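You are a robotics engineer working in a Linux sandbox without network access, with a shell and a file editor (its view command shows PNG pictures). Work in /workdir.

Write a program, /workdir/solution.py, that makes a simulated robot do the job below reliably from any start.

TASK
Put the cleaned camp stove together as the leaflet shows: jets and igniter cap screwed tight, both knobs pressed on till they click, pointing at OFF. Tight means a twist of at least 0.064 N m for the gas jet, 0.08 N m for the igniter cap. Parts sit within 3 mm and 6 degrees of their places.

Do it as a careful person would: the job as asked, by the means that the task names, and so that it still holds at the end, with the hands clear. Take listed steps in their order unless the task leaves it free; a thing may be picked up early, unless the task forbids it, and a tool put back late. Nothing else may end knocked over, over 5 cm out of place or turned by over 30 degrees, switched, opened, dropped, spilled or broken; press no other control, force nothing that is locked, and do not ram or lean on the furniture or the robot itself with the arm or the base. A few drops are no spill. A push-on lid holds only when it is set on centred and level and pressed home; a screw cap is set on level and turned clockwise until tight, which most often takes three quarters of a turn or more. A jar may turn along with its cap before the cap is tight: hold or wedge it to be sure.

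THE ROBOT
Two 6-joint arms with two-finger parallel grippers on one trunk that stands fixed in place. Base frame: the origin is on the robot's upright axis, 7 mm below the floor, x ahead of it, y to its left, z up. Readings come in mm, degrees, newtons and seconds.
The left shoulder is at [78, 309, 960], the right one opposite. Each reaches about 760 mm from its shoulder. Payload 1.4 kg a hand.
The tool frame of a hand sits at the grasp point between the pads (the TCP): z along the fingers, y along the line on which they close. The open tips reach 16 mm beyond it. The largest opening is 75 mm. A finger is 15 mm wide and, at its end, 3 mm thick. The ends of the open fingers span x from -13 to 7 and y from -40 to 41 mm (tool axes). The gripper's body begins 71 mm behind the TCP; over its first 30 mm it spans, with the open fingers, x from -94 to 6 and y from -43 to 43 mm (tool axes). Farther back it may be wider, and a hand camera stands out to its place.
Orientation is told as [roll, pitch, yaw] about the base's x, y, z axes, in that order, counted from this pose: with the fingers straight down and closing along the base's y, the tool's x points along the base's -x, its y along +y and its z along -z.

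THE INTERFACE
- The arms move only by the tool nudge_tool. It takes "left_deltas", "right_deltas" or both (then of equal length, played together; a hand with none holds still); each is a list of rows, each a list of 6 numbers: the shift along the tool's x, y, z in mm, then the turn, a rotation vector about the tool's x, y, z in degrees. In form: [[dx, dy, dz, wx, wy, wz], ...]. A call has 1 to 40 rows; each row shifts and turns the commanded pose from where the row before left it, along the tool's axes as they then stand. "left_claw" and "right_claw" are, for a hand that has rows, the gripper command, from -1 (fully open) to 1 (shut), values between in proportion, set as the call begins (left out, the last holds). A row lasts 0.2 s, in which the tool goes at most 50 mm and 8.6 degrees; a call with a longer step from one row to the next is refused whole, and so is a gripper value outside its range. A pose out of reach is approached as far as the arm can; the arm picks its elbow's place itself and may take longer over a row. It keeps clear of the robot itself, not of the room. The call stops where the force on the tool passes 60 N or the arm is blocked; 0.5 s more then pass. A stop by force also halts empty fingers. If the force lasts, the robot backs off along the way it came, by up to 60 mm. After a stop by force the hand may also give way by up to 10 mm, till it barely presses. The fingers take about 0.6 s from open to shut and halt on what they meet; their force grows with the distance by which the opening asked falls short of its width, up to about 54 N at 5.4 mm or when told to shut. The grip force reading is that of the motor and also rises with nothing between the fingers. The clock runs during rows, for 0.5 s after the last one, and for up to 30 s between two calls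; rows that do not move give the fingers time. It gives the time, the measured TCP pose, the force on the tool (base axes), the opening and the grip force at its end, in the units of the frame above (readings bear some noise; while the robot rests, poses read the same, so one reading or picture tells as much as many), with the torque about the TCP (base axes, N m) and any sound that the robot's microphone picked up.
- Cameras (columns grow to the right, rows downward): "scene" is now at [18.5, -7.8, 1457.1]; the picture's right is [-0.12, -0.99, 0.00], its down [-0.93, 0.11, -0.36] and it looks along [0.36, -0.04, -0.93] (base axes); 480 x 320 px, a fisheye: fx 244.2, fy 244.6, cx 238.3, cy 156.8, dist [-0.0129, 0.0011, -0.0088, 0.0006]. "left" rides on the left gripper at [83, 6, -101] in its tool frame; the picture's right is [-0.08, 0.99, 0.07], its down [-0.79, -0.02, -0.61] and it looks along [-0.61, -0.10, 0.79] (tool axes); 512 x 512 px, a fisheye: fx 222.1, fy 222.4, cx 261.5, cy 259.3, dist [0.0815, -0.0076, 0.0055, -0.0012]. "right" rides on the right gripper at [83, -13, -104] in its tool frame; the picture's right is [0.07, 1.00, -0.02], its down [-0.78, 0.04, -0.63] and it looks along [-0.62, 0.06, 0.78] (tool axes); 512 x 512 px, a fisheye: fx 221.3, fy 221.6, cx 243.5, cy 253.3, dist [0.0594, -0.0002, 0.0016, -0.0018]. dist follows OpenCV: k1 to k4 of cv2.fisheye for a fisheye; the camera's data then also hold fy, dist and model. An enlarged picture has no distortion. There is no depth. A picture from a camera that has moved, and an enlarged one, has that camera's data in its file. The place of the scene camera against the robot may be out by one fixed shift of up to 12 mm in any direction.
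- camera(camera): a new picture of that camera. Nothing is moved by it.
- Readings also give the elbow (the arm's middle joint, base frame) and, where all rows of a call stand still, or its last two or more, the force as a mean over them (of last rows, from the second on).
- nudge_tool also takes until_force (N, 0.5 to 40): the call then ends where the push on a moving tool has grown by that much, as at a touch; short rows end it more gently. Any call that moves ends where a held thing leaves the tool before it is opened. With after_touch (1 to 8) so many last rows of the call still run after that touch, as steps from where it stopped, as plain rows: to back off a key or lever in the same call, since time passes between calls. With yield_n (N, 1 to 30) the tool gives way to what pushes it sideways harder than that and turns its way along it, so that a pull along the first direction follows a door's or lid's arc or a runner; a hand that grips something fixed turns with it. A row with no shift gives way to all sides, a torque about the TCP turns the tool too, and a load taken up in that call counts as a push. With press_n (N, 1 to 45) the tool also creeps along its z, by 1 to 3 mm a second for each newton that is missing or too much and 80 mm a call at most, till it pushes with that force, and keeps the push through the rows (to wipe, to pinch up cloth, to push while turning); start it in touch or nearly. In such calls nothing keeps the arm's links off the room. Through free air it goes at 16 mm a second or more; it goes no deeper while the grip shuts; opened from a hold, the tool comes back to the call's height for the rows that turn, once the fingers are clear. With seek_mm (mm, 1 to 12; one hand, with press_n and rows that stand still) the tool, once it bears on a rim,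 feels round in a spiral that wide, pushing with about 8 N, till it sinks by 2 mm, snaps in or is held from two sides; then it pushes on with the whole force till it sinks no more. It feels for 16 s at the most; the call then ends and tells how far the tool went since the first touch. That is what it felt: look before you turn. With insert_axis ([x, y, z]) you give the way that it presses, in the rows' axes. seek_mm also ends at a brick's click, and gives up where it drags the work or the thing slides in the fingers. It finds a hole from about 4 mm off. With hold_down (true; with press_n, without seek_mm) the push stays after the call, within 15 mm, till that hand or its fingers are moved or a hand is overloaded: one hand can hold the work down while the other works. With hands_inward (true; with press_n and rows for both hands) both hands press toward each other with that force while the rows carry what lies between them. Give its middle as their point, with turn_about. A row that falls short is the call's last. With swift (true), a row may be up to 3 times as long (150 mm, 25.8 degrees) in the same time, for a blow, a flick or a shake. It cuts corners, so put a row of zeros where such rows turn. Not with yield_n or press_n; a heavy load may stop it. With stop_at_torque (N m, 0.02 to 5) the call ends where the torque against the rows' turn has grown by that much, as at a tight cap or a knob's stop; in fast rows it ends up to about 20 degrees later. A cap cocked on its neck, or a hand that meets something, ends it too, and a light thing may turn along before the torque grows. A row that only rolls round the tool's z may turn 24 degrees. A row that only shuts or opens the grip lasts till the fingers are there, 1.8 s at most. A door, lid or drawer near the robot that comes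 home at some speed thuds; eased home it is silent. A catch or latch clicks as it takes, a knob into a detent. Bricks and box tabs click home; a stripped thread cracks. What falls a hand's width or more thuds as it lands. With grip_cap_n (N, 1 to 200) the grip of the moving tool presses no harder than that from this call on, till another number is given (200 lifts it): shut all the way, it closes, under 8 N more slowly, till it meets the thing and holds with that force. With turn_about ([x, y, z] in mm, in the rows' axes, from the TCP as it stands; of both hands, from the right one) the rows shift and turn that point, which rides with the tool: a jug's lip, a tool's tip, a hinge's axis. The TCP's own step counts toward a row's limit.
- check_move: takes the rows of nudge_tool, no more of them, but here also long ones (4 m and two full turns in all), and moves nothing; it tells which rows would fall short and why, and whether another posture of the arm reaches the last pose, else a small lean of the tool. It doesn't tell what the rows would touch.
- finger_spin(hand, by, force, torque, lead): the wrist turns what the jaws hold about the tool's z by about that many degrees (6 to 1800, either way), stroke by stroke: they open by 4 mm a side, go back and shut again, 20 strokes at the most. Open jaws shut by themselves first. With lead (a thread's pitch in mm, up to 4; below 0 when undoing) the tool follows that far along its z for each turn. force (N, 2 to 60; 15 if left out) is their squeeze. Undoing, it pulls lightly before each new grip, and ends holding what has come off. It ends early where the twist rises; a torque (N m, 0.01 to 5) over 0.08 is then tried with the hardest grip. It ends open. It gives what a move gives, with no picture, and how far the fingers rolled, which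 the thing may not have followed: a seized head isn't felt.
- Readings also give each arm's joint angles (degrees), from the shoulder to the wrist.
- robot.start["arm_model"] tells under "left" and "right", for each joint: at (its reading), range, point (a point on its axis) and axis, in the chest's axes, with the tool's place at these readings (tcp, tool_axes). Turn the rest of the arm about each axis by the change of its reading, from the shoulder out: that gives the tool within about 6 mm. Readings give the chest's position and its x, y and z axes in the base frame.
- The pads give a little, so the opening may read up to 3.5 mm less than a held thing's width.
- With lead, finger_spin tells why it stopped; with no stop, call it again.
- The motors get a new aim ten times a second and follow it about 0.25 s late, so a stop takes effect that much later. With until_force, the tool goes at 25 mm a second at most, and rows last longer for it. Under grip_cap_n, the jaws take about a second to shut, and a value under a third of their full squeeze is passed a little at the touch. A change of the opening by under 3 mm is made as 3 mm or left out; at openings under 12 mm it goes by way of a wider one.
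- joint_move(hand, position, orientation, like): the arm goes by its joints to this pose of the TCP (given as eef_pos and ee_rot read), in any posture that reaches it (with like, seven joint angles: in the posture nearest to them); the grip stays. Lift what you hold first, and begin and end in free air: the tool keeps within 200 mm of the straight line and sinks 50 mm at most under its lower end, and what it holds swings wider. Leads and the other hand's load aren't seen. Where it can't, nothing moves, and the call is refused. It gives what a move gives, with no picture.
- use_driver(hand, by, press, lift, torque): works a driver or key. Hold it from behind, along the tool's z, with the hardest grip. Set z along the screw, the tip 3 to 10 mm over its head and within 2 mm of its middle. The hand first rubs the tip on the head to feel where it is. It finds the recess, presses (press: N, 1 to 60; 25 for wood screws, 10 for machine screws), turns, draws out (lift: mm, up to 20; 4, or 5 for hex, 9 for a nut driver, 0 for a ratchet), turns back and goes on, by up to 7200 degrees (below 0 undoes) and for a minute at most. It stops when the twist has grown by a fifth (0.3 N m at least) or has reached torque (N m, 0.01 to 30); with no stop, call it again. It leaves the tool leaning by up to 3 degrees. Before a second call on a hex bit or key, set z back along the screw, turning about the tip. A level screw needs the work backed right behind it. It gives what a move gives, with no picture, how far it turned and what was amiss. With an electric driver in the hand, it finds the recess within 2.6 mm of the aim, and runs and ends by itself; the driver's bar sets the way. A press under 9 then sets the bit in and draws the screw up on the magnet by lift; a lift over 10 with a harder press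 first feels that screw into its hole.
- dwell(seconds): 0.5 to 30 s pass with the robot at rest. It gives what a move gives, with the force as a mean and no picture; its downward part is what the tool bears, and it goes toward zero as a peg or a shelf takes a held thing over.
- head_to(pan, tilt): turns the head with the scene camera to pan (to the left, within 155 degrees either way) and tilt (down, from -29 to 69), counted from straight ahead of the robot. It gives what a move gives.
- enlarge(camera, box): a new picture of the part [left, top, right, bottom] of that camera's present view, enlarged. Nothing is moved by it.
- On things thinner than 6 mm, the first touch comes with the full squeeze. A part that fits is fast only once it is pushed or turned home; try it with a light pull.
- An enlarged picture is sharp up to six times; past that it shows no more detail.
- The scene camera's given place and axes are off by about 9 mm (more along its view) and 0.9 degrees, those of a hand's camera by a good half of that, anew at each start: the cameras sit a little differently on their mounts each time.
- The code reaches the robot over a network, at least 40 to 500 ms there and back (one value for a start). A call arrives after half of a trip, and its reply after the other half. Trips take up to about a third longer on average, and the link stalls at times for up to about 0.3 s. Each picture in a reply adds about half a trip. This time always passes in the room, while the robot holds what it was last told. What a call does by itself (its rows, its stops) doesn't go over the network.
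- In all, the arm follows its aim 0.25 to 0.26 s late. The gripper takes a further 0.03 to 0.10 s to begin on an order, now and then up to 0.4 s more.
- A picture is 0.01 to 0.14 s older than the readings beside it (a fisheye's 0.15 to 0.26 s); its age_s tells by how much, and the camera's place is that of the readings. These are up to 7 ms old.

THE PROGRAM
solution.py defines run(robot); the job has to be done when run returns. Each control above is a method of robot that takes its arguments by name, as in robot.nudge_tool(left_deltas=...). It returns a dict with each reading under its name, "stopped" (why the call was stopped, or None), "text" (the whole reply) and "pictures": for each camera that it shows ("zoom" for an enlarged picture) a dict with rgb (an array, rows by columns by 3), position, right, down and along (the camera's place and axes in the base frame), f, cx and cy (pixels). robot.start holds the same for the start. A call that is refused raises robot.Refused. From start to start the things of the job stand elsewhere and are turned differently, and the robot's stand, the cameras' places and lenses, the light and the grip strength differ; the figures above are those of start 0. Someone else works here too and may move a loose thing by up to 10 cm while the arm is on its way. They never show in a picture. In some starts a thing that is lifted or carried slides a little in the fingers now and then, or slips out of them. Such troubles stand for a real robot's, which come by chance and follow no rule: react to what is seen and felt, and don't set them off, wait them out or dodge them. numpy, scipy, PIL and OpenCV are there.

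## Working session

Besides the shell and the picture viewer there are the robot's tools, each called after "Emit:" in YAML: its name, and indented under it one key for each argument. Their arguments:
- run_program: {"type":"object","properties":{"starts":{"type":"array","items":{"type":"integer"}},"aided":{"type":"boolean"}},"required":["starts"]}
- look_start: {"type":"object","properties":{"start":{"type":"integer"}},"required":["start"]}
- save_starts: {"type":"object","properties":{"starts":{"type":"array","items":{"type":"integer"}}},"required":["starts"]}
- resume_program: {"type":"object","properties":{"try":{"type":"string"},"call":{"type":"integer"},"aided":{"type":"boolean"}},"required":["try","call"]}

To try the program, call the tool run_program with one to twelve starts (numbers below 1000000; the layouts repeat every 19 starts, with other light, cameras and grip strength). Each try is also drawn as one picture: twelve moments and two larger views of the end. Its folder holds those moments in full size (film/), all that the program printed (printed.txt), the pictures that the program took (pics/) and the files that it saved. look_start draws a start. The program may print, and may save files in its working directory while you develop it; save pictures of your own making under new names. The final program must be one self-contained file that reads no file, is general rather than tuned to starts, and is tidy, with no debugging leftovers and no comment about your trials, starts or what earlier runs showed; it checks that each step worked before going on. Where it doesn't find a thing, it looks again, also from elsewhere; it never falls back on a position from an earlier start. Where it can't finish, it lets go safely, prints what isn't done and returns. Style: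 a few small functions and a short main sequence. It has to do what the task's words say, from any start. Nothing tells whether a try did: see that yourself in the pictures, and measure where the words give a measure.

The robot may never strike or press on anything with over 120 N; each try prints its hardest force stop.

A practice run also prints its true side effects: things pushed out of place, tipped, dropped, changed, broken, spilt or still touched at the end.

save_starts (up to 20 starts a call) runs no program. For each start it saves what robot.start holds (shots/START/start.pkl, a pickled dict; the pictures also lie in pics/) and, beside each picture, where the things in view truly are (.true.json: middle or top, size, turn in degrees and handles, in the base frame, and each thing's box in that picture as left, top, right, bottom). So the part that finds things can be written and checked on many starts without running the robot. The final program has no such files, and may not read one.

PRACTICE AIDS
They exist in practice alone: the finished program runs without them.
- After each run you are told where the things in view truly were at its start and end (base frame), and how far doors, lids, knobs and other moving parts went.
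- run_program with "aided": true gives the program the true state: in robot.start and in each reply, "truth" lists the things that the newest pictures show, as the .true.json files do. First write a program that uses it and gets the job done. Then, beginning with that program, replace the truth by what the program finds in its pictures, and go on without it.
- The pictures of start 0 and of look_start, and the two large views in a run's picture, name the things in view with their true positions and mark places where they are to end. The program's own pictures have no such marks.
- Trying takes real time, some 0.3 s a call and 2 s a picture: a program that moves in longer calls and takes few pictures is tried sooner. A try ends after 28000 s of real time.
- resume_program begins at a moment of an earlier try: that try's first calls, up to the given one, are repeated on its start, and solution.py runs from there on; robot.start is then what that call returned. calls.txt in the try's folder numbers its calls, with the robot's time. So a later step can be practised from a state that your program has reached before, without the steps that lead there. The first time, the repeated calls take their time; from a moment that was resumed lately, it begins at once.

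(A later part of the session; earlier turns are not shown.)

```bash
cd /workdir && cat src/c_vision.py
```

```text
# ------------------------------------------------------------------ vision

class View:
    """A picture with its lens, its camera's pose and the things that block its sight."""

    def __init__(self, picture, pose, blockers=()):
        self.pose, self.blockers = pose, list(blockers)
        self.focal = np.float32([picture["f"], picture.get("fy", picture["f"])])
        self.centre = np.float32([picture["cx"], picture["cy"]])
        self.fisheye = picture.get("model") == "fisheye"
        self.warp = np.float32([*picture["dist"][::-1], 1]) if self.fisheye else None
        self.rgb = cv2.GaussianBlur(np.float32(picture["rgb"]), (0, 0), 0.6 if self.fisheye else 0.9)

    def lens(self, local):
        """The pixels of points in the camera's frame."""
        if not self.fisheye:
            return local[..., :2] / np.maximum(local[..., 2:], 1) * self.focal + self.centre
        off_axis = np.hypot(local[..., :1], local[..., 1:2]) + 1e-6
        angle = np.arctan2(off_axis, local[..., 2:])
        angle = np.where(angle < 1.08, angle * np.polyval(self.warp, angle ** 2), 9)
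        return local[..., :2] / off_axis * angle * self.focal + self.centre

    def project(self, points):
        return self.lens(apply(inv(self.pose), points))

    def covers(self, pixels):
        rows, columns = self.rgb.shape[:2]
        u, v = pixels[..., 0], pixels[..., 1]
        return (u > 3) & (v > 3) & (u < columns - 4) & (v < rows - 4)

    def blocked(self, points):
        hidden = np.zeros(len(points), bool)
        for shape, pose in self.blockers:
            ends = apply(inv(pose), np.r_[points, [at(self.pose)]])
            if shape.overlaps(ends):
                hidden |= shape.hides(ends[:-1], ends[-1])
        return hidden


def camera_pose(picture):
    pose = shift(*picture["position"])
    pose[:3, :3] = Rotation.from_matrix(np.c_[picture["right"], picture["down"], picture["along"]]).as_matrix()
    return pose


def lookup(image, pixels):
    return cv2.remap(image, np.float32(pixels), None, cv2.INTER_LINEAR, borderMode=cv2.BORDER_REPLICATE)


def straddle(view, shape, poses, margin, rim_only):
    """Pixels so far inside and outside the shape's edges, and whether the picture has them, for batches of poses."""
    middle = poses[len(poses) // 2]
    eye = apply(inv(middle), at(view.pose))
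    points, ways = shape.outline(eye)
    aside = margin * unit(np.cross(ways, points - eye))
    if rim_only:
        aside *= np.subtract(*(shape.hides(points + way, eye, np.inf) for way in (aside, -aside)), dtype=int)[:, None]
    chosen = np.flatnonzero(aside.any(axis=1))
    chosen = chosen[::1 + len(chosen) // 120]
    probes = np.float32(np.r_[(points + aside)[chosen], (points - aside)[chosen]])
    for batch in np.array_split(np.float32(inv(view.pose) @ poses), 1 + len(poses) // 2000):
        pixels = view.lens(probes @ batch[:, :3, :3].transpose(0, 2, 1) + batch[:, None, :3, 3])
        inside, outside = np.split(pixels, 2, axis=1)
        yield inside, outside, view.covers(inside) & view.covers(outside)


def contrast(view, shape, poses, margin):
    """For each pose, how well the picture shows the shape's tint inside its outline and not outside (-1 to 1)."""
    tint = np.log(view.rgb + 12) @ np.float32(shape.tint)
    return np.concatenate([(seen * np.tanh(lookup(tint, inside) - lookup(tint, outside))).mean(axis=1)
                           for inside, outside, seen in straddle(view, shape, poses, margin, True)])


def alignment(view, shape, poses, margin):
    """For each pose, how well the picture's edges run along the shape's (-1 to 1)."""
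    down, right = np.gradient(np.log(view.rgb + 12), axis=(0, 1))
    grain = ((right + 1j * down) ** 2).sum(axis=2)
    grain = np.float32(np.dstack([grain.real, grain.imag]) / (np.abs(grain)[..., None] + 0.001))
    grain = cv2.GaussianBlur(grain, (0, 0), margin / 4)
    return np.concatenate([(seen * (lookup(grain, (inside + outside) / 2) @ (1, 1j))
                            * (unit(inside - outside) @ (1, -1j)) ** 2).real.mean(axis=1)
                           for inside, outside, seen in straddle(view, shape, poses, margin, False)])


def sweep(view, shape, pose, reach, step, yaws=(0,), margin=None, count=1, allowed=None):
    """The likeliest poses of a shape within reach of a pose, on the level, as (score, pose)."""
    line = np.arange(-(reach // step), reach // step + 1) * step
    moves = np.array([(x, y, 0) for x in line for y in line])
    if allowed:
        moves = moves[allowed(at(pose) + moves)]
    found = []
    for yaw in yaws:
        poses = np.tile(about(at(pose), spin(yaw)) @ pose, (len(moves), 1, 1))
        poses[:, :3, 3] += moves
        scores = (contrast if shape.tint else alignment)(view, shape, poses, margin or step)
        for _ in range(count):
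            best = scores.argmax()
            found.append((scores[best], poses[best].copy()))
            scores[norm(moves - moves[best], axis=1) < 20] = -1
    kept = []
    for score, pose in sorted(found, key=lambda item: -item[0]):
        if all(norm(at(pose) - at(other)) >= 20 for _, other in kept):
            kept.append((score, pose))
    return kept[:count]


class Trace:
    """The picture's edges near a shape's outline, found along the outline's normals."""

    def __init__(self, view, shape, pose, blur):
        points, ways = shape.outline(apply(inv(pose), at(view.pose)))
        world, ways = apply(pose, points), ways @ pose[:3, :3].T
        aside = 0.6 * unit(np.cross(ways, world - at(view.pose)))
        seen = view.covers(view.project(world))
        seen[seen] = ~(view.blocked((world + aside)[seen]) | view.blocked((world - aside)[seen]))
        self.view, self.points, world = view, points[seen], world[seen]
        if not seen.any():
            return
        self.pixels = view.project(world)
        self.normals = unit(view.project(world + 0.05 * ways[seen]) - self.pixels)[:, ::-1] * (1, -1)
        per_mm = view.focal[0] / np.median(norm(world - at(view.pose), axis=1))
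        self.blur = max(blur * per_mm, 0.7 if view.fisheye else 1.0)
        self.offsets, self.strengths = self._peaks(int(3 * self.blur) + 3)

    def _peaks(self, reach):
        steps = np.arange(-reach, reach + 1)
        line = self.pixels[:, None] + steps[:, None] * self.normals[:, None]
        along = 1.2 * self.normals[:, None, ::-1] * (1, -1)
        colour = sum(lookup(self.view.rgb, line + k * along) for k in (-1, 0, 1)) / 3
        slope = norm(colour[:, 2:] - colour[:, :-2], axis=2)
        a, b, c = slope[:, :-2], slope[:, 1:-1], slope[:, 2:]
        strength = np.maximum((b > a) * (b >= c) * b / (colour[:, 2:-2].mean(axis=2) + 20) - 0.06, 0)
        offsets = steps[2:-2] + np.clip((a - c) / np.minimum(2 * (a - 2 * b + c), -1e-6), -0.5, 0.5)
        return offsets, strength / (strength + 0.3)

    def match(self, pose, pivot):
        """Each point's way to its edge in blur widths, the trust in it, and its rate with the pose."""
        world = apply(pose, self.points)
        pixels = self.view.project(world)
        gaps = (self.offsets - ((pixels - self.pixels) * self.normals).sum(axis=1, keepdims=True)) / self.blur
        shares = self.strengths * np.exp(-gaps ** 2 / 2)
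        total = shares.sum(axis=1) + 1e-9
        rate = np.stack([((self.view.project(world + 0.01 * axis) - pixels) * self.normals).sum(axis=1)
                         for axis in np.eye(3)], axis=1) / (0.01 * self.blur)
        rate[norm(rate, axis=1) > 1e3] = 0
        return (shares * gaps).sum(axis=1) / total, total / (total + 0.15), \
            np.c_[rate, np.radians(np.cross(world - pivot, rate))]


def fit(views, shape, pose, spread, blurs, pivot=None, start=None):
    """Settle a shape on the pictures' edges. Gives its pose and the share of its outline that was found.

    The pose is expected within the spread (shift, then turn about the pivot); blurs are the search widths in mm.
    """
    pivot = at(pose) if pivot is None else pivot
    stiffness = np.diag(4 / np.square(spread, dtype=float))
    change = np.zeros(6) if start is None else untwist(about(-pivot, start @ inv(pose)))
    for blur in blurs:
        traces = [Trace(view, shape, about(pivot, twist(change)) @ pose, blur) for view in views]
        traces = [trace for trace in traces if len(trace.points)]
        if not traces:
            return pose, 0.0
        for _ in range(5):
            matches = [trace.match(about(pivot, twist(change)) @ pose, pivot + change[:3]) for trace in traces]
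            gap, trust, rate = map(np.concatenate, zip(*matches))
            weighted = rate.T * trust
            change += 1.3 * np.linalg.solve(weighted @ rate + stiffness, weighted @ gap - stiffness @ change)
    return about(pivot, twist(change)) @ pose, trust.sum() / (len(trust) + 5)


def hunt(views, shape, pose, spread, blurs, pivot=None, tries=12):
    """The best of several fits that begin at random places within the spread."""
    pivot = at(pose) if pivot is None else pivot
    starts = [None] + [about(pivot, twist(0.8 * RANDOM.normal(size=6) * spread)) @ pose for _ in range(tries - 1)]
    return max((fit(views, shape, pose, spread, blurs, pivot, start) for start in starts), key=lambda item: item[1])
```

```bash
cd /workdir && cat src/d_arm.py
```

```text
# --------------------------------------------------------------------- arm

JOINTS = [0, 1, 3, 4, 5, 6]
STRAIGHT_ELBOW = 14.0
FRICTION_LAG = np.array([0.25, 0.7, 0.15, 0.25, 0.3, 0.25])
STIFFNESS = np.array([80, 80, 80, 10, 10, 10])  # N m per radian
CAMERA_RADIUS = 26
FULL_SQUEEZE = 200
LONGEST_LEAD = 225  # a command farther beyond the tool counts as a blocked arm


class Camera:
    """Takes pictures; a subclass tells where the camera truly is and what blocks its sight."""

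    def __init__(self, robot, name):
        self.robot, self.name = robot, name
        self.picture = robot.start["pictures"][name]

    def wide_view(self):
        self.picture = self.robot.camera(camera=self.name)["pictures"][self.name]
        return self.view(self.picture)

    def close_view(self, point, radius):
        """An enlarged picture of what lies within the radius of a point."""
        wide = View(self.picture, self.eye())
        rows, columns = wide.rgb.shape[:2]
        half = np.clip(wide.focal[0] * radius / norm(point - at(wide.pose)), 36, 150)
        u, v = np.clip(wide.project(point), half, (columns - half, rows - half))
        box = [int(edge) for edge in (u - half, v - half, u + half, v + half)]
        return self.view(self.robot.enlarge(camera=self.name, box=box)["pictures"]["zoom"])


class Head(Camera):
    """The scene camera."""

    def __init__(self, robot):
        super().__init__(robot, "scene")
        self.correction = np.eye(4)

    def eye(self):
        return self.correction @ camera_pose(self.picture)

    def view(self, picture):
        return View(picture, self.correction @ camera_pose(picture))

    def face(self, pan, tilt):
        self.robot.head_to(pan=pan, tilt=tilt)
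        return self.wide_view()


class Arm(Camera):
    """An arm with its hand camera. Joint angles are true ones: the readings plus the offsets."""

    def __init__(self, robot, name):
        super().__init__(robot, name)
        self.reply = robot.start
        model = robot.start["arm_model"][name]
        chest = shift(*robot.start["chest position"])
        self.zero = np.array(model["at"])[JOINTS]
        self.low, self.high = np.array(model["range"])[JOINTS].T
        self.low[2] = STRAIGHT_ELBOW + 4
        self.pivots = apply(chest, model["point"])[JOINTS]
        self.axes = unit(np.array(model["axis"])[JOINTS])
        self.screws = np.zeros((6, 4, 4))
        self.screws[:, :3, :3] = np.cross(np.eye(3), self.axes[:, None])
        self.screws[:, :3, 3] = np.cross(self.pivots, self.axes)
        self.rest = chest @ shift(*model["tcp"])
        self.rest[:3, :3] = Rotation.from_matrix(np.transpose(model["tool_axes"])).as_matrix()
        self.base = np.eye(4)
        self.offsets = self.lead = self.sag = np.zeros(6)
        self.weight, self.heard = 0, ""
        self.read = self.sent = self.zero
        self.told_mount = self.seen_mount = self.mount = inv(self.told_pose()) @ camera_pose(self.picture)

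    def reading(self, name):
        return np.array(self.reply[f"{self.name}_{name}"])

    def told_pose(self):
        return tool_pose(np.r_[self.reading("eef_pos"), self.reading("ee_rot")])

    def chain(self, angles):
        """The tool's pose and its rates of shift and turn with each joint, per radian. Takes stacks too."""
        turns = np.radians(angles - self.zero)[..., None, None]
        links = np.eye(4) + np.sin(turns) * self.screws + (1 - np.cos(turns)) * (self.screws @ self.screws)
        frames = np.stack(list(accumulate(np.moveaxis(links, -3, 0), np.matmul)), axis=-3)
        pose, frames = self.base @ frames[..., -1, :, :] @ self.rest, (self.base @ frames)[..., :3, :]
        axes = np.einsum("...jab,jb->...ja", frames[..., :3], self.axes)
        pivots = np.einsum("...jab,jb->...ja", frames[..., :3], self.pivots) + frames[..., 3]
        return pose, np.concatenate([np.cross(axes, at(pose)[..., None, :] - pivots), axes], -1).swapaxes(-1, -2)

    def forward(self, angles):
        return self.chain(angles)[0]

    def solve(self, goal, angles=(0, 40, 80, 50, 90, 0), margin=1.0):
        """The joint angles that come nearest to a pose, and by how much they miss it. Takes stacks too."""
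        angles = np.zeros(goal.shape[:-2] + (6,)) + angles
        for _ in range(25):
            pose, rates = self.chain(angles)
            rates[..., 3:, :] *= 200
            turn = Rotation.from_matrix((goal @ inv(pose))[..., :3, :3]).as_rotvec()
            miss, back = np.concatenate([at(goal) - at(pose), 200 * turn], -1), rates.swapaxes(-1, -2)
            step = np.degrees(np.linalg.solve(back @ rates + 30 * np.eye(6), back @ miss[..., None])[..., 0])
            step *= 20 / np.abs(step).max(axis=-1, keepdims=True, initial=20)
            before = angles
            angles = np.clip(angles + step, self.low + self.offsets + margin, self.high + self.offsets - margin)
            if np.abs(angles - before).max() < 0.003:
                break
        return angles, norm(miss, axis=-1)

    def note(self, told):
        self.read = self.solve(self.base @ told, self.reading("joint angles")[JOINTS], margin=-20)[0]

    @property
    def angles(self):
        return self.read + self.offsets

    @property
    def aim(self):
        return self.sent + self.offsets - self.lead - self.sag

    @property
    def pose(self):
        return self.forward(self.angles)

    @property
    def opening(self):
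        return float(self.reading("opening"))

    def eye(self):
        return self.pose @ self.mount

    def view(self, picture):
        self.note(camera_pose(picture) @ inv(self.told_mount))
        return View(picture, self.eye(), [(finger_shape(round(self.opening, 1)), self.pose)])

    def follow(self, path, rest=0, opening=None, squeeze=FULL_SQUEEZE, swift=False):
        """Go through joint angles, one row each, and rest for some rows."""
        rows, options = [], {"swift": swift}
        for angles in path:
            self.lead = np.clip(self.lead + 5 * (angles - self.aim), -FRICTION_LAG, FRICTION_LAG)
            self.sag = self.pushing(angles, self.weight * UP) - angles
            before, self.sent = self.sent, angles - self.offsets + self.lead + self.sag
            rows += self._rows(before, self.sent, 3 if swift else 1)
        rows += [[0.0] * 6] * rest
        if opening is not None:
            options.update({f"{self.name}_claw": float(np.clip(1 - opening / 37.5, -1, 1)), "grip_cap_n": squeeze})
        for first in range(0, len(rows), 40):
            self.reply = self.robot.nudge_tool(**{f"{self.name}_deltas": rows[first:first + 40]}, **options)
            self.note(self.told_pose())
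            self.heard += str(self.reply.get("heard") or "")
            if self.reply["stopped"] or "short" in self.reply["text"]:
                reason = self.reply["stopped"] or "a pose was out of reach"
                self.halt()
                raise Trouble(reason)

    def _rows(self, start, end, speed):
        row = untwist(inv(self.forward(start)) @ self.forward(end))
        if norm(row[:3]) < 49 * speed and norm(row[3:]) < 8.5 * speed:
            return [row.tolist()]
        return self._rows(start, (start + end) / 2, speed) + self._rows((start + end) / 2, end, speed)

    def halt(self):
        """Command the arm to where it is, so that its command is known again."""
        self.sent, self.lead, self.sag = self.read, np.zeros(6), np.zeros(6)
        with suppress(self.robot.Refused):
            self.reply = self.robot.joint_move(hand=self.name, position=self.reading("eef_pos").tolist(),
                                               orientation=self.reading("ee_rot").tolist(),
                                               like=self.reading("joint angles").tolist())
        self.note(self.told_pose())

    def route(self, goals, step=40.0, turn=8.0, angles=None):
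        """Joint angles along straight lines through poses, a step of so many mm or degrees apart."""
        angles = self.aim if angles is None else angles
        path, stops = [], [tool_numbers(pose) for pose in (self.forward(angles), *goals)]
        for start, end in zip(stops, stops[1:]):
            count = int(max(norm((end - start)[:3]) / step, norm((end - start)[3:]) / turn)) + 1
            for numbers in np.linspace(start, end, count + 1)[1:]:
                angles = self.solve(tool_pose(numbers), angles)[0]
                path.append(angles)

    def move(self, *goals, step=40.0, **options):
        self.follow(self.route(goals, step), **options)

    def glide(self, angles, rows, **options):
        self.follow(np.linspace(self.aim, angles, rows + 1)[1:], **options)

    def pushing(self, angles, force):
        """The aim that makes the tool push with a force where it is held up at these angles."""
        return angles + np.degrees(force @ self.chain(angles)[1][..., :3, :] / 1000 / STIFFNESS)

    def pressing(self, angles, force):
        """The aim that presses down with a force, slanting outwards where the arm is too soft to do it straight."""
        point = at(self.forward(angles))
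        outwards = unit((point - self.pivots[0]) * (1, 1, 0))
        for slant in np.arange(0, 0.55, 0.05):
            aim = self.pushing(angles, force * (slant * outwards - UP))
            if norm(at(self.forward(aim)) - point) < LONGEST_LEAD:
                return aim
        raise Trouble(f"the {self.name} arm can press no harder")

    def weigh(self):
        """Learn from the tool's sagging what it bears."""
        aimed, firmer = (at(self.forward(aim))[2] for aim in (self.aim, self.pushing(self.aim, UP)))
        self.weight += (aimed - at(self.pose)[2]) / (firmer - aimed)
        log("weight", self.weight, at(self.forward(self.aim)) - at(self.pose))

    def shove(self, way, lift):
        """Move the tool along a level way against friction, with so large a share of the force upwards too."""
        start, force, heading = self.pose, 4, unit(way)
        for _ in range(30):
            moved = at(self.pose) - at(start)
            if moved @ heading > norm(way) or abs(moved[2]) > 12 or force > 36:
                break
            ahead = (moved @ heading + 15) * heading
            angles = self.solve(shift(*ahead) @ start, self.angles)[0]
            self.glide(self.pushing(angles, force * (heading + lift * UP)), 4, rest=1)
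            log("shove", round(force, 1), at(self.pose) - at(start), ft(self))
            force += 0.15 * (at(start) + ahead - at(self.pose)) @ heading
        self.glide(self.angles, 6)

    def release(self, opening, rise):
        """Relax, open the fingers and draw them up."""
        self.weight = 0
        self.glide(self.angles, 2)
        self.follow([*[self.aim] * 4, *self.route([shift(0, 0, rise) @ self.pose], step=8)], rest=1, opening=opening)

    def holds(self, part):
        return abs(self.opening - part.grip_width) < 3.5

    def clearance(self, pose, opening, points):
        """How near the fingers or the camera would come to any of the points."""
        local = (points - at(pose)) @ pose[:3, :3]
        beside = np.r_[local[(local[:, 2] < 36) & (np.abs(local[:, :2] + (30, 0)) < 85).all(axis=1)], [(0, 0, 50)]]
        return min(norm(local - at(self.mount), axis=1).min() - CAMERA_RADIUS,
                   finger_shape(round(opening)).distance(beside))

    def park(self):
        """Lift the hand and take it aside, out of the scene camera's sight of the bench."""
        aside = hand_pose(self.pivots[0] * (0, 1.6, 0) + (270, 0, 960), 0, 0)
        if norm(at(aside) - at(self.pose)) > 40:
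            self.move(shift(0, 0, max(0, at(aside)[2] - 40 - at(self.pose)[2])) @ self.pose, aside)

    def heading(self, point):
        return bearing(point - self.pivots[0])

    def span(self, point):
        return norm((point - self.pivots[0])[..., :2], axis=-1)


def tool_pose(numbers):
    """The pose for x, y, z, roll, pitch and yaw as the robot tells them."""
    return twist([*numbers[:3], *Rotation.from_euler("xyz", numbers[3:], True).as_rotvec(True)]) @ FINGERS_DOWN


def tool_numbers(pose):
    return np.r_[at(pose), Rotation.from_matrix((pose @ FINGERS_DOWN)[:3, :3]).as_euler("xyz", True)]


def hand_pose(point, yaw, lean):
    """The tool's pose with the lowest edge of its fingertips at a point, leaning away from its camera."""
    turn = spin(yaw) @ twist([0, 0, 0, 0, -lean, 0]) @ FINGERS_DOWN
    middle, lowest = apply(turn, (0.3 + lean / 11, 0, 16)), apply(turn, (7, 0, 16))
    return shift(*(point - np.r_[middle[:2], lowest[2]])) @ turn
```

```bash
cd /workdir && cat src/e_survey.py
```

```text
# ------------------------------------------------------------------ survey

BENCH = np.array([560.0, 0.0, 800.0])
GLANCES = [(0, 52), (20, 45), (-20, 60)]
PLAINEST_FIRST = ["igniter cap", "pan support", "flame ring", "burner cap", "gas knob", "burner head", "gas jet"]
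LOOKS = [  # bearing beside the stove, distance short of it, height over it, yaw towards it, added lean
    (0, 110, 150, 0, 0), (14, 70, 120, -45, 0), (6, 40, 70, -25, 15), (0, 20, 50, 0, 10),
    (-6, 40, 70, 25, 15), (-14, 70, 120, 45, 0), (0, 190, 60, 0, 0),
]


class Bench:
    """The robot's cameras and arms, and what it knows of the stove, the trays and the parts."""

    def __init__(self, robot):
        self.head, self.arms = Head(robot), [Arm(robot, "left"), Arm(robot, "right")]
        self.stove, self.leaflet, self.trays, self.parts = None, None, [], list_parts()

    def placed(self, but=None):
        """The shapes and poses of the parts."""
        return [(part.shape, self.stove @ part.home if part.done else part.pose)
                for part in self.parts if part is not but and part.pose is not None]

    def things(self, but=None):
        return [(STOVE, self.stove), *((TRAY_WALLS, tray) for tray in self.trays), *self.placed(but)]

    def obstacles(self, but=None):
        return np.concatenate([apply(pose, shape.skin) for shape, pose in self.things(but)])

    def floor(self, points):
        """The height of the stove's top, of a tray's bottom or of the table, whichever is under each point."""
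        over = [(np.abs(apply(inv(pose), points)[..., :2]) < half).all(axis=-1) for pose, half in
                [(self.stove @ shift(0, -31), (167, 106)), *((tray, (177, 127)) for tray in self.trays)]]
        return at(self.stove)[2] + np.select(over, (0, TRAY_Z, TRAY_Z), TABLE_Z)

    def headroom(self, points):
        """How far the points stay in front of the leaflet's shelf, which overhangs the table."""
        return -apply(inv(self.leaflet), points)[:, 0].max()

    def nearer_arm(self, point):
        return min(self.arms, key=lambda arm: arm.span(point))

    def clear(self, but=None):
        for arm in self.arms:
            if arm is not but:
                arm.park()


def find_stove(bench):
    """The stove's pose by the scene camera, from its green control panel."""
    middle = shift(0, -PANEL_Y)
    for pan, tilt in GLANCES:
        bench.head.face(pan, tilt)
        overview = bench.head.close_view(BENCH, 420)
        for _, panel in sweep(overview, PANEL, shift(*BENCH) @ middle, 330, 12, range(0, 180, 6), count=3):
            _, panel = sweep(overview, PANEL, panel, 16, 3, range(-6, 7))[0]
            view, fits = bench.head.close_view(apply(panel, (0, PANEL_Y, 0)), 250), []
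            for pose in (panel, panel @ inv(middle) @ spin(180) @ middle):
                view.blockers = [(part.shape, pose @ part.home) for part in bench.parts if part.done]
                fits.append(hunt([view], STOVE, pose, (15, 15, 15, 1, 1, 2), (12, 8, 5, 3, 2, 1), tries=4))
            stove, score = max(fits, key=lambda item: item[1])
            log("stove", [round(s, 2) for _, s in fits])
            if score > 0.52:
                return stove
    raise Trouble("the stove is not in sight")


def find_oblong(head, shape, guess):
    """The pose of a tray or the leaflet, which stand about square to the robot, near a point."""
    view = head.close_view(guess + shape.skin.mean(axis=0), 310)
    _, pose = sweep(view, shape, shift(*guess), 100, 6, np.arange(-12, 12.1, 1.5), margin=9)[0]
    return levelled(hunt([view], shape, pose, (5, 5, 0.1, 0.1, 0.1, 2), (5, 3, 2), tries=6)[0])


def turned_to_arrow(view, knob):
    """The knob's pose with its arrow where the picture is brightest."""
    poses = [knob @ spin(yaw) for yaw in range(0, 360, 5)]
    shaft = np.linspace(ARROW[:2].mean(axis=0), ARROW[2], 8)[1:-2]
    return poses[lookup(view.rgb, [view.project(apply(pose, shaft)) for pose in poses]).sum(axis=(1, 2)).argmax()]


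def spot(bench, view, part, around, reach):
    """Where within reach of a pose, on its level and clear of the other parts, the part stands: (score, pose)."""
    coarse = range(0, 90, 5) if part.period == 90 else (0,)
    fine = {0: (0,), 90: range(-3, 4), 360: range(0, 360, 10)}[part.period]
    taken = np.concatenate([np.zeros((1, 3))] + [apply(pose, shape.skin) for shape, pose in bench.placed(but=part)])

    def vacant(points):
        return (KDTree(taken[:, :2]).query(points[:, :2])[0] > max(0.7 * part.radius, 10)) \
            & (np.abs(bench.floor(points) - points[:, 2]) < 8)

    found = []
    for _, pose in sweep(view, part.shape, around, reach, 4, coarse, margin=2.5, count=4, allowed=vacant):
        tinted, pose = sweep(view, part.shape, pose, 4, 1, fine, margin=2)[0]
        if part.kind == "gas knob":
            pose = turned_to_arrow(view, pose)
        pose, outlined = fit([view], part.shape, pose, (3, 3, 0.1, 0.1, 0.1, 5), (2, 1.2, 0.8))
        found.append((tinted + outlined, levelled(pose)))
    return max(found, key=lambda item: item[0])


def find_part(bench, part, tray_views):
    """Look for a part where it was, then on the trays, then on the stove and the table from several sides."""
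    def places():
        yield [(view, tray @ shift(0, 0, TRAY_Z - TABLE_Z), 172) for view, tray in zip(tray_views, bench.trays)]
        for pan, tilt in GLANCES:
            bench.head.face(pan, tilt)
            floors = [bench.stove, bench.stove @ shift(0, 0, TABLE_Z), *bench.trays]
            yield [(bench.head.close_view(at(floor), 280), floor, 230) for floor in floors]

    if part.pose is not None:
        last, home = levelled(part.pose), at(bench.stove @ part.home)
        last[2, 3] = home[2] if norm(at(last) - home) < 20 else bench.floor(at(last))
        view = bench.head.close_view(at(last), 150)
        view.blockers = bench.things(but=part)
        pose, score = hunt([view], part.shape, last, (3, 3, 0.1, 0.1, 0.1, 5), (3, 2, 1.2, 0.8), tries=5)
        log("again", part.name, round(score, 2), error(part, pose))
        if score > 0.55:
            return levelled(pose)
    for group in places():
        score, pose = max((spot(bench, view, part, floor, reach) for view, floor, reach in group),
                          key=lambda item: item[0])
        log("spot", part.name, round(score, 2), error(part, pose))
        if score > 1.12:
            return pose
    raise Trouble(f"the {part.name} is not in sight")


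def survey(bench):
    """Find the stove, the trays and the loose parts by the scene camera."""
    bench.clear()
    stove = find_stove(bench)
    if bench.stove is None:
        upright = twist([0, 0, 0, *np.degrees(np.cross(stove[:3, 2], UP))])
        bench.head.correction = about(at(bench.head.eye()), upright)
        stove = bench.head.correction @ stove
        stove = anchor(bench, stove)
    bench.stove = levelled(stove)
    _, y, z = apply(stove, (0, -20, 0))
    bench.leaflet = find_oblong(bench.head, LEAFLET, (BENCH[0] + 190, y, z + LEAFLET_Z))
    bench.trays = [find_oblong(bench.head, TRAY, (BENCH[0], y + aside, z + TABLE_Z)) for aside in (310, -310)]
    tray_views = [bench.head.close_view(at(tray), 240) for tray in bench.trays]
    for part in sorted(bench.parts, key=lambda part: (PLAINEST_FIRST.index(part.kind), -part.radius)):
        if not part.done:
            part.pose = find_part(bench, part, tray_views)


def sort_twins(bench):
    """Of two equal parts, give each the place that is handier for the arm on its side."""
    def stretch(parts, poses):
        return max(bench.nearer_arm(at(pose)).span(at(bench.stove @ part.home)) for part, pose in zip(parts, poses))

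    for kind in ("gas jet", "pan support", "gas knob"):
        a, b = (part for part in bench.parts if part.kind == kind)
        a.pose, b.pose = min([(a.pose, b.pose), (b.pose, a.pose)], key=lambda poses: stretch((a, b), poses))


# ------------------------------------------------------------- calibration

def adjust(arm, sightings, stove):
    """Set the joint offsets, camera tilt and base pose that best explain how the arm saw the stove."""
    def misfit(x):
        arm.offsets, arm.mount = x[:6], twist([0, 0, 0, *x[6:9]]) @ arm.seen_mount
        arm.base = about(arm.pivots[0], twist(x[9:]))
        gaps = [untwist(inv(arm.forward(read + arm.offsets) @ arm.mount) @ stove @ inv(seen))
                for read, seen in sightings]
        return np.r_[np.ravel(gaps / np.repeat((0.8, 0.15), 3)), x / np.repeat((3, 3, 0.4, 14, 0.4), 3)]

    misfit(least_squares(misfit, np.zeros(15), loss="soft_l1", f_scale=2).x)


def lookout(arm, middle, aside, short, height, yaw, more_lean):
    """A pose within reach from which the hand camera has the stove's middle in front of the fingers."""
    heading = arm.heading(middle) + aside
    for span in np.arange(arm.span(middle) - short, 200, -15):
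        point = apply(shift(*arm.pivots[0, :2]) @ spin(heading), (span, 0, middle[2] + height))
        lean = bearing((height + 110, norm((middle - point)[:2]) + 100)) - 33 + more_lean
        pose = hand_pose(point, heading + yaw, min(lean, 40))
        if arm.solve(pose, margin=20)[1] < 1:
            break
    return pose


def mount_by_fingers(views, told_mount, opening):
    """The camera's pose on the tool, from where the fingers are in its pictures."""
    fingers, line = finger_shape(opening), np.arange(-15, 15.1, 1.5)
    for view in views:
        view.pose, view.blockers = told_mount, []
    poses = np.array([shift(*move) for move in product(line, repeat=3)])
    start = poses[sum(contrast(view, fingers, poses, 1.5) for view in views).argmax()]
    pose, _ = fit(views, fingers, np.eye(4), (4, 4, 4, 0.1, 0.1, 0.1), (2, 1, 0.5, 0.2), at(told_mount), start)
    return inv(pose) @ told_mount


def calibrate(arm, stove):
    """Learn the arm's errors from views of the stove, and its camera's place from its fingers."""
    sightings, views = [], []
    for look in LOOKS:
        arm.move(lookout(arm, apply(stove, (0, -30, 0)), *look), opening=75, rest=1)
        views.append(arm.wide_view())
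        eye = views[-1].pose
        seen, score = hunt(views[-1:], STOVE, stove, (14, 14, 14, 3, 3, 3), (12, 8, 5, 3, 2, 1, 0.5), at(eye),
                           tries=4 if len(sightings) > 1 else 16)
        if score > 0.53:
            sightings.append((arm.read, inv(eye) @ seen))
            adjust(arm, sightings, stove)
    if len(sightings) < 4:
        raise Trouble(f"the {arm.name} hand's camera does not make out the stove")
    arm.seen_mount = mount_by_fingers(views, arm.told_mount, arm.opening)
    adjust(arm, sightings, stove)
    arm.park()
```

```bash
cd /workdir && cat src/f_handle.py
```

```text
# ---------------------------------------------------------------- planning

LEANS = np.arange(0, 45, 5)


@dataclass
class Transfer:
    cost: float
    arm: Arm
    grasp: np.ndarray  # the tool's pose in the part's frame
    turn: np.ndarray  # about the upright, at the goal, as the part's symmetry allows
    spot: np.ndarray = None  # the goal, if it is not the part's home


def strain(arm, poses, openings, points):
    """How awkward each pose of the tool is, with the opening that it needs and the one that it wants.

    The strain is infinite where the pose is out of reach or the hand meets one of the points.
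    """
    angles, miss = arm.solve(poses, margin=3)
    slack = np.minimum(angles - arm.offsets - arm.low, arm.high + arm.offsets - angles)
    costs = 4 * np.exp(-slack / (6, 6, 18, 6, 6, 6)).sum(axis=1) + (angles[:, 5] / 70) ** 2
    costs += np.where(miss < 0.5, tilt_of(poses @ FINGERS_DOWN) / 25, np.inf)
    points = points[norm(points - at(poses[0]), axis=1) < 190]
    for i in np.flatnonzero(miss < 0.5):
        needed, wanted = (arm.clearance(poses[i], opening, points) for opening in openings)
        costs[i] += 12 * np.exp(-needed / 2.5) + 6.5 * np.exp(-max(wanted, 0) / 2.5) if needed > -2 else np.inf
    return costs


def easiest_reach(arms, point, openings, obstacles, yaws=range(0, 360, 10), leans=LEANS):
    """The arm and the pose with which the fingertips get to a point most easily."""
    poses = np.array([hand_pose(point, yaw, lean) for lean in leans for yaw in yaws])
    costs = np.array([strain(arm, poses, openings, obstacles) for arm in arms])
    if costs.min() == np.inf:
        raise Trouble("a place is out of reach")
    arm, pose = np.unravel_index(costs.argmin(), costs.shape)
    return arms[arm], poses[pose]


@lru_cache(None)
def grasps(part):
    """The ways to hold a part: the tool's pose in the part's frame for each lean and yaw."""
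    yaws = range(0, 360, 90 if part.period == 90 else 10)
    return np.array([[spin(yaw) @ hand_pose(part.grip_point, 0, lean) for yaw in yaws] for lean in LEANS])


def grasp_costs(bench, part, pose, play):
    """The strain of holding the part at a pose, by arm, lean and yaw, with the fingers opening by so much play."""
    points = bench.obstacles(but=part)
    if part.kind == "burner head":
        points = np.r_[points, apply(pose, part.shape.skin)]
    if part.kind != "pan support":
        points = points[norm((points - at(pose))[:, :2], axis=1) > part.radius + 1]
    poses, openings = (pose @ grasps(part)).reshape(-1, 4, 4), (part.grip_width + 4, part.grip_width + play)
    return np.reshape([strain(arm, poses, openings, points) for arm in bench.arms], (2, len(LEANS), -1))


def best_transfer(bench, part, taking, putting, spot=None):
    """The arm and the grasp that are easiest at both ends."""
    costs = taking[..., None] + putting[..., None, :]
    if part.period == 360:
        costs[..., np.eye(costs.shape[-1]) == 0] = np.inf
    arm, lean, take, put = np.unravel_index(costs.argmin(), costs.shape)
    turn = spin(360 * (put - take) / costs.shape[-1])
    return Transfer(costs.min(), bench.arms[arm], grasps(part)[lean, take], turn, spot)


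def free_spot(bench, part, yaw, arms):
    """A roomy place on a tray or the stove, handy for the arms, where the part can stand at this yaw."""
    on_tray = list(product(range(-150, 151, 10), range(-100, 101, 10), [TRAY_Z - TABLE_Z]))
    on_stove = list(product(range(-135, 136, 10), [PANEL_Y], [0]))
    spots = np.concatenate([apply(tray, on_tray) for tray in bench.trays])
    obstacles = bench.obstacles(but=part)
    obstacles = obstacles[obstacles[:, 2] > bench.floor(obstacles) + 1, :2]
    outline = apply(spin(yaw), part.shape.skin[::1 + len(part.shape.skin) // 150])
    if part.kind != "pan support":
        spots, outline = np.r_[spots, apply(bench.stove, on_stove)], np.r_[outline, outline[::4] / 3]
    room = KDTree(obstacles).query((spots[:, None] + outline)[..., :2], distance_upper_bound=20)[0].min(axis=1)
    stretch = np.max([np.abs(arm.span(spots) - 400) for arm in arms], axis=0)
    return shift(*spots[(60 * np.exp(-room / 5) + stretch / 20).argmin()]) @ spin(yaw)


def plan_transfer(bench, part, detour):
    """The part's next transfer: home, or to a stopover for a new grasp or the other hand, if that is worth a detour."""
    taking = grasp_costs(bench, part, part.pose, 14)
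    putting = grasp_costs(bench, part, bench.stove @ part.home, 9)
    if part.screwed:
        putting = np.max([np.roll(putting, steps, axis=2) for steps in range(5)], axis=0)
    choices = [best_transfer(bench, part, taking, putting)]
    if choices[0].cost > putting.min() + 2 + detour:
        for yaw, arms in product(range(0, part.period or 1, 30), ([bench.nearer_arm(at(part.pose))], bench.arms)):
            spot = free_spot(bench, part, yaw, arms)
            there = grasp_costs(bench, part, spot, 14)
            first = best_transfer(bench, part, taking, there, spot)
            first.cost = np.hypot(first.cost, best_transfer(bench, part, there, putting).cost) + detour
            choices.append(first)
    best = min(choices, key=lambda choice: choice.cost)
    log("PLAN", part.name, best.arm.name, round(choices[0].cost, 1), round(best.cost, 1), tool_numbers(part.pose @ best.grasp).round(), "HOME" if best.spot is None else "STOPOVER", tool_numbers((bench.stove @ part.home if best.spot is None else best.spot) @ best.turn @ best.grasp).round())
    if best.cost == np.inf:
        raise Trouble(f"no grasp brings the {part.name} to its place")
    return best


# ---------------------------------------------------------------- handling

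FOUND = 0.45  # the least share of a part's outline that counts as seeing it
THREAD = 3 * 360
TIGHT = 0.13  # N m as read: the twist asked for and the wrist's own friction


def travel(bench, arm, goal, load=((0, 0, 16),), **options):
    """Go up, across and down to a pose, with the load's points over everything and clear of the leaflet."""
    def aloft(pose, margin):
        points = apply(pose, load)
        back = min(0, bench.headroom(points) - margin) * bench.leaflet[:3, 0]
        return back, max(0, bench.obstacles()[:, 2].max() + 30 + 4 * arm.weight - points[:, 2].min()) * UP

    back, rise = aloft(arm.pose, 50)
    up, over = shift(*back + rise) @ arm.pose, shift(*np.add(*aloft(goal, 28))) @ goal
    for stage in ([shift(*back + rise / 2) @ arm.pose, up], [over, over, goal, goal]):
        arm.move(*stage, **options)
        if norm(at(stage[-1]) - at(arm.pose)) > 25:
            raise Trouble(f"the {arm.name} hand is held up on its way")


def trace_part(view, part, pose, doubt):
    """The part's pose in a view, expected within so many mm of a pose and looked for farther off if need be."""
    middle, blurs = apply(pose, (0, 0, part.height / 2)), np.array([5, 3, 2, 1, 0.5, 0.25])
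    near, score = hunt([view], part.shape, pose, (doubt, doubt, doubt, 1, 1, 4), blurs[blurs <= doubt], middle, 5)
    if score < 0.6:
        far, far_score = hunt([view], part.shape, pose, (9, 9, 7, 5, 5, 6), blurs, middle, 16)
        if far_score > max(score, FOUND) + 0.08:
            return far
    if score < FOUND:
        raise Trouble(f"the {part.name} is not where it was expected")
    return near


def sight(bench, part, pose, doubt=3):
    """Set the part's pose by the hand camera."""
    view = part.arm.close_view(apply(pose, (0, 0, part.height / 2)), 1.6 * part.radius + 12 + 2 * doubt)
    view.blockers += bench.things(but=part)
    part.pose = trace_part(view, part, pose, doubt)


def trace_stove(bench, views, pivot):
    """Set the stove's pose by views of a hand camera."""
    def attempt(spread, tries):
        for view in views:
            view.blockers[1:] = bench.placed()
        blurs = [blur for blur in (12, 8, 4, 2, 1, 0.5, 0.25) if blur <= spread[0]]
        return hunt(views, STOVE, levelled(bench.stove), spread, blurs, pivot, tries)

    expected, near, far = bench.stove, (4, 4, 4, 0.4, 0.4, 0.8), (12, 12, 8, 1, 1, 4)
    stove, score = attempt(near, 1)
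    if score < 0.6 or norm(at(stove) - at(expected)) > 5:
        bench.stove, _ = max((stove, score), attempt(far, 10), key=lambda item: item[1])
        stove, score = attempt(near, 3)
    if score < 0.5:
        bench.stove = expected
        raise Trouble("the stove is not where it was expected")
    bench.stove = stove


def inspect(bench, part, at_home=False):
    """Set the poses of the stove and of a part over it from the same pictures."""
    if at_home:
        part.pose = bench.stove @ part.home
    middle = apply(part.pose, (0, 0, part.height / 4))
    views = [part.arm.wide_view(), part.arm.close_view(middle, 1.3 * part.radius + 24)]
    trace_stove(bench, views, middle)
    views[1].blockers[1:] = bench.things(but=part)
    part.pose = trace_part(views[1], part, bench.stove @ part.home if at_home else part.pose, 3)


def misplacement(bench, part):
    """How far the part is from its home: aside, above, and in degrees of tilt or turn."""
    pose = inv(bench.stove @ part.home) @ part.pose
    turn = wrap(yaw_of(pose), part.period) if part.period else 0
    return norm(at(pose)[:2]), at(pose)[2], np.hypot(turn, tilt_of(pose))


def grip(bench, part, arm, grasp):
    """Bring the fingers round the part and shut them."""
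    part.arm, above = arm, part.height - part.grip_point[2]
    bench.clear(but=arm)
    travel(bench, arm, shift(0, 0, above + 20) @ part.pose @ grasp, opening=75)
    sight(bench, part, part.pose, doubt=7)
    aim, miss, obstacles = levelled(part.pose) @ grasp, np.zeros(3), bench.obstacles(but=part)
    opening = max(part.grip_width + np.arange(6, 15, 2),
                  key=lambda width: min((width - part.grip_width) / 2, arm.clearance(aim, width, obstacles) + 2))
    arm.move(shift(0, 0, above + 5) @ aim, step=8, opening=opening, rest=1)
    for _ in range(6):
        arm.move(shift(0, 0, 5 + 1.6 * max(0, -miss[2])) @ aim, aim, step=5, rest=1)
        sight(bench, part, levelled(part.pose))
        miss = at(levelled(part.pose) @ grasp) - at(arm.pose)
        log("seen", part.name, error(part, part.pose), "to go", miss)
        if norm(miss) < 2.6:
            break
        aim = shift(*0.6 * miss) @ aim
    if norm(miss) > 5:
        raise Trouble(f"the fingers do not get round the {part.name}")
    arm.follow([], rest=3, opening=0)


def lift(bench, part):
    """Pull lightly on the gripped part. Tells whether it comes up, or else is fast on the stove already."""
    arm, start = part.arm, part.arm.pose
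    arm.weight = part.weight
    arm.move(shift(0, 0, 30) @ start, step=10, rest=2)
    if not arm.holds(part):
        raise Trouble(f"the {part.name} is not in the hand")
    if part.weight:
        arm.weigh()
    sight(bench, part, arm.pose @ inv(start) @ part.pose)
    log("held", arm.opening, error(part, part.pose), "rose", at(arm.pose) - at(start))
    return part.rest < 0 or misplacement(bench, part)[0] > 15 or norm(at(arm.pose) - at(start)) > 12


def carry(bench, part, goal):
    """Take the held part to a pose."""
    held = inv(part.arm.pose) @ part.pose
    try:
        travel(bench, part.arm, goal @ inv(held), apply(held, part.shape.skin), step=30)
    finally:
        part.pose = part.arm.pose @ held


def lower(part, goal, height):
    """Bring the held part down on a pose from so high above it, and press it on lightly."""
    arm = part.arm
    held, lag = inv(arm.pose) @ part.pose, 0.9 * np.clip(arm.aim - arm.angles, -3, 3)
    path = arm.route([shift(0, 0, height) @ goal @ inv(held), goal @ inv(held)], step=4, angles=arm.angles) + lag
    arm.follow([*path, *np.linspace(path[-1], arm.pushing(path[-1], -3 * UP), 4)[1:]], rest=1)
    part.pose = arm.pose @ held


def let_go(part):
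    part.arm.release(part.grip_width + 9, part.height - part.grip_point[2] + 14)


def set_down(bench, part, spot):
    carry(bench, part, shift(0, 0, 12) @ spot)
    lower(part, spot, 6)
    part.pose = levelled(part.pose)
    part.pose[2, 3] = spot[2, 3]
    let_go(part)


def seat(bench, part, turn):
    """Set the held part on its home, lifting and correcting until it has dropped in."""
    arm, target, bias = part.arm, shift(0, 0, part.rest) @ part.home @ turn, np.zeros(3)
    clear = part.entry - part.rest + 4
    carry(bench, part, bench.stove @ shift(0, 0, clear + 6) @ target)
    for attempt in range(10):
        inspect(bench, part)
        log("hover", rel(bench, part, turn))
        lower(part, shift(*bias) @ bench.stove @ target, clear)
        inspect(bench, part)
        log("lowered", rel(bench, part, turn), ft(arm))
        aside, above, askew = misplacement(bench, part)
        play = min(1.5 + 0.15 * attempt, 2.2) if part.kind == "burner cap" else 2.6
        if aside < play and above < max(part.rest + 1.7, 3) and askew < 3:
            return
        bias += (at(bench.stove @ target) - at(part.pose)) * (0.4, 0.4, 0)
        held = inv(arm.pose) @ part.pose
        arm.move(shift(0, 0, 6) @ arm.pose, *(shift(*bias) @ bench.stove @ shift(0, 0, clear + extra) @ target @ inv(held)
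                                              for extra in (14, 6)), step=10, rest=1)
        part.pose = arm.pose @ held
    raise Trouble(f"the {part.name} does not drop into its place")


def widest_stroke(bench, part):
    """Joint angles along the longest clockwise swing of the hand about the part."""
    home = bench.stove @ part.home
    free = grasp_costs(bench, part, home, 8)[bench.arms.index(part.arm)] < 10
    runs = [(np.roll(row[::-1], first + 1).argmin(), -lean, first)
            for lean, row in enumerate(free) for first in range(len(row))]
    length, lean, first = max(runs)
    if length < 4:
        raise Trouble(f"there is no room to turn the {part.name}")
    spare = max(0, length - 19) // 2
    return part.arm.solve(home @ grasps(part)[-lean, first - np.arange(spare, length - spare)])[0]


def regrip(part, stroke):
    """Open the fingers, swing back to the start of the stroke, and give the rows in which they shut again."""
    arm = part.arm
    here = np.abs(stroke[:, 5] - arm.angles[5]).argmin()
    onto = arm.route([arm.forward(stroke[here])], angles=arm.angles)
    arm.follow([arm.angles] * 2 + [*onto, *stroke[:here:2][::-1]], opening=part.grip_width + 8, swift=True)
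    return [arm.aim] * 3


def resists(part, path):
    """Whether the held part withstands a tight twist as the hand goes along a path."""
    twists = []
    for angles in path:
        part.arm.follow([angles], rest=2)
        twists.append(part.arm.reading("moment")[2] * part.arm.holds(part))
    log("twist", np.array(twists), ft(part.arm))
    return np.percentile(twists, 70) > TIGHT


def screw(bench, part):
    """Turn the held part clockwise in strokes until it is down and tight. The squeeze limits the twist."""
    arm = part.arm
    start = arm.route([about(at(part.pose), spin(-yaw)) @ arm.pose for yaw in range(5, 41, 5)], angles=arm.angles)
    arm.follow(arm.pushing(start, -3 * UP))
    stroke = widest_stroke(bench, part)
    swing = 10 * (len(stroke) - 1)
    log("stroke", len(stroke), tool_numbers(arm.forward(stroke[0])), tool_numbers(arm.forward(stroke[-1])))
    for turned in range(30, 2 * THREAD, swing):
        wait, squeeze = regrip(part, stroke), 32 if turned < THREAD + swing else FULL_SQUEEZE
        with suppress(Trouble):
            if turned >= THREAD:
                arm.follow(wait, opening=0, squeeze=squeeze)
                if resists(part, np.linspace(stroke[0], stroke[3], 6)[1:]):
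                    inspect(bench, part, at_home=True)
                    log("tight", turned, rel(bench, part))
                    if misplacement(bench, part)[1] < 1:
                        return
                arm.follow(stroke[4:], swift=True)
            else:
                arm.follow([*wait, *stroke[1:]], opening=0, squeeze=squeeze, swift=True)
            log("turn", turned, ft(arm))
    raise Trouble(f"the {part.name} does not get tight")


def press_on(bench, part):
    """Press the knob down with the shut fingertips until it is heard to click."""
    arm, top = easiest_reach([part.arm], apply(part.pose, part.height * UP), (0, 0), bench.obstacles(but=part))
    arm.move(shift(0, 0, 14) @ top, shift(0, 0, 7) @ top, step=7, opening=0, rest=3)
    try:
        for _ in range(5):
            arm.move(shift(0, 0, 7) @ top, top, step=4, rest=1)
            miss = at(top) - at(arm.pose)
            log("on top", miss)
            if norm(miss[:2]) < 2:
                break
        touch, arm.heard = arm.aim, ""
        for force in range(12, 61, 6):
            arm.glide(arm.pressing(touch, force), 3, rest=1)
            if "snap" in arm.heard or "click" in arm.heard:
                log("snap at", force, ft(arm))
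                return
        raise Trouble(f"the {part.name} does not click")
    finally:
        arm.glide(arm.solve(top, arm.angles)[0], 7)
        arm.move(shift(0, 0, 16) @ top, step=8, rest=1, opening=45)
```

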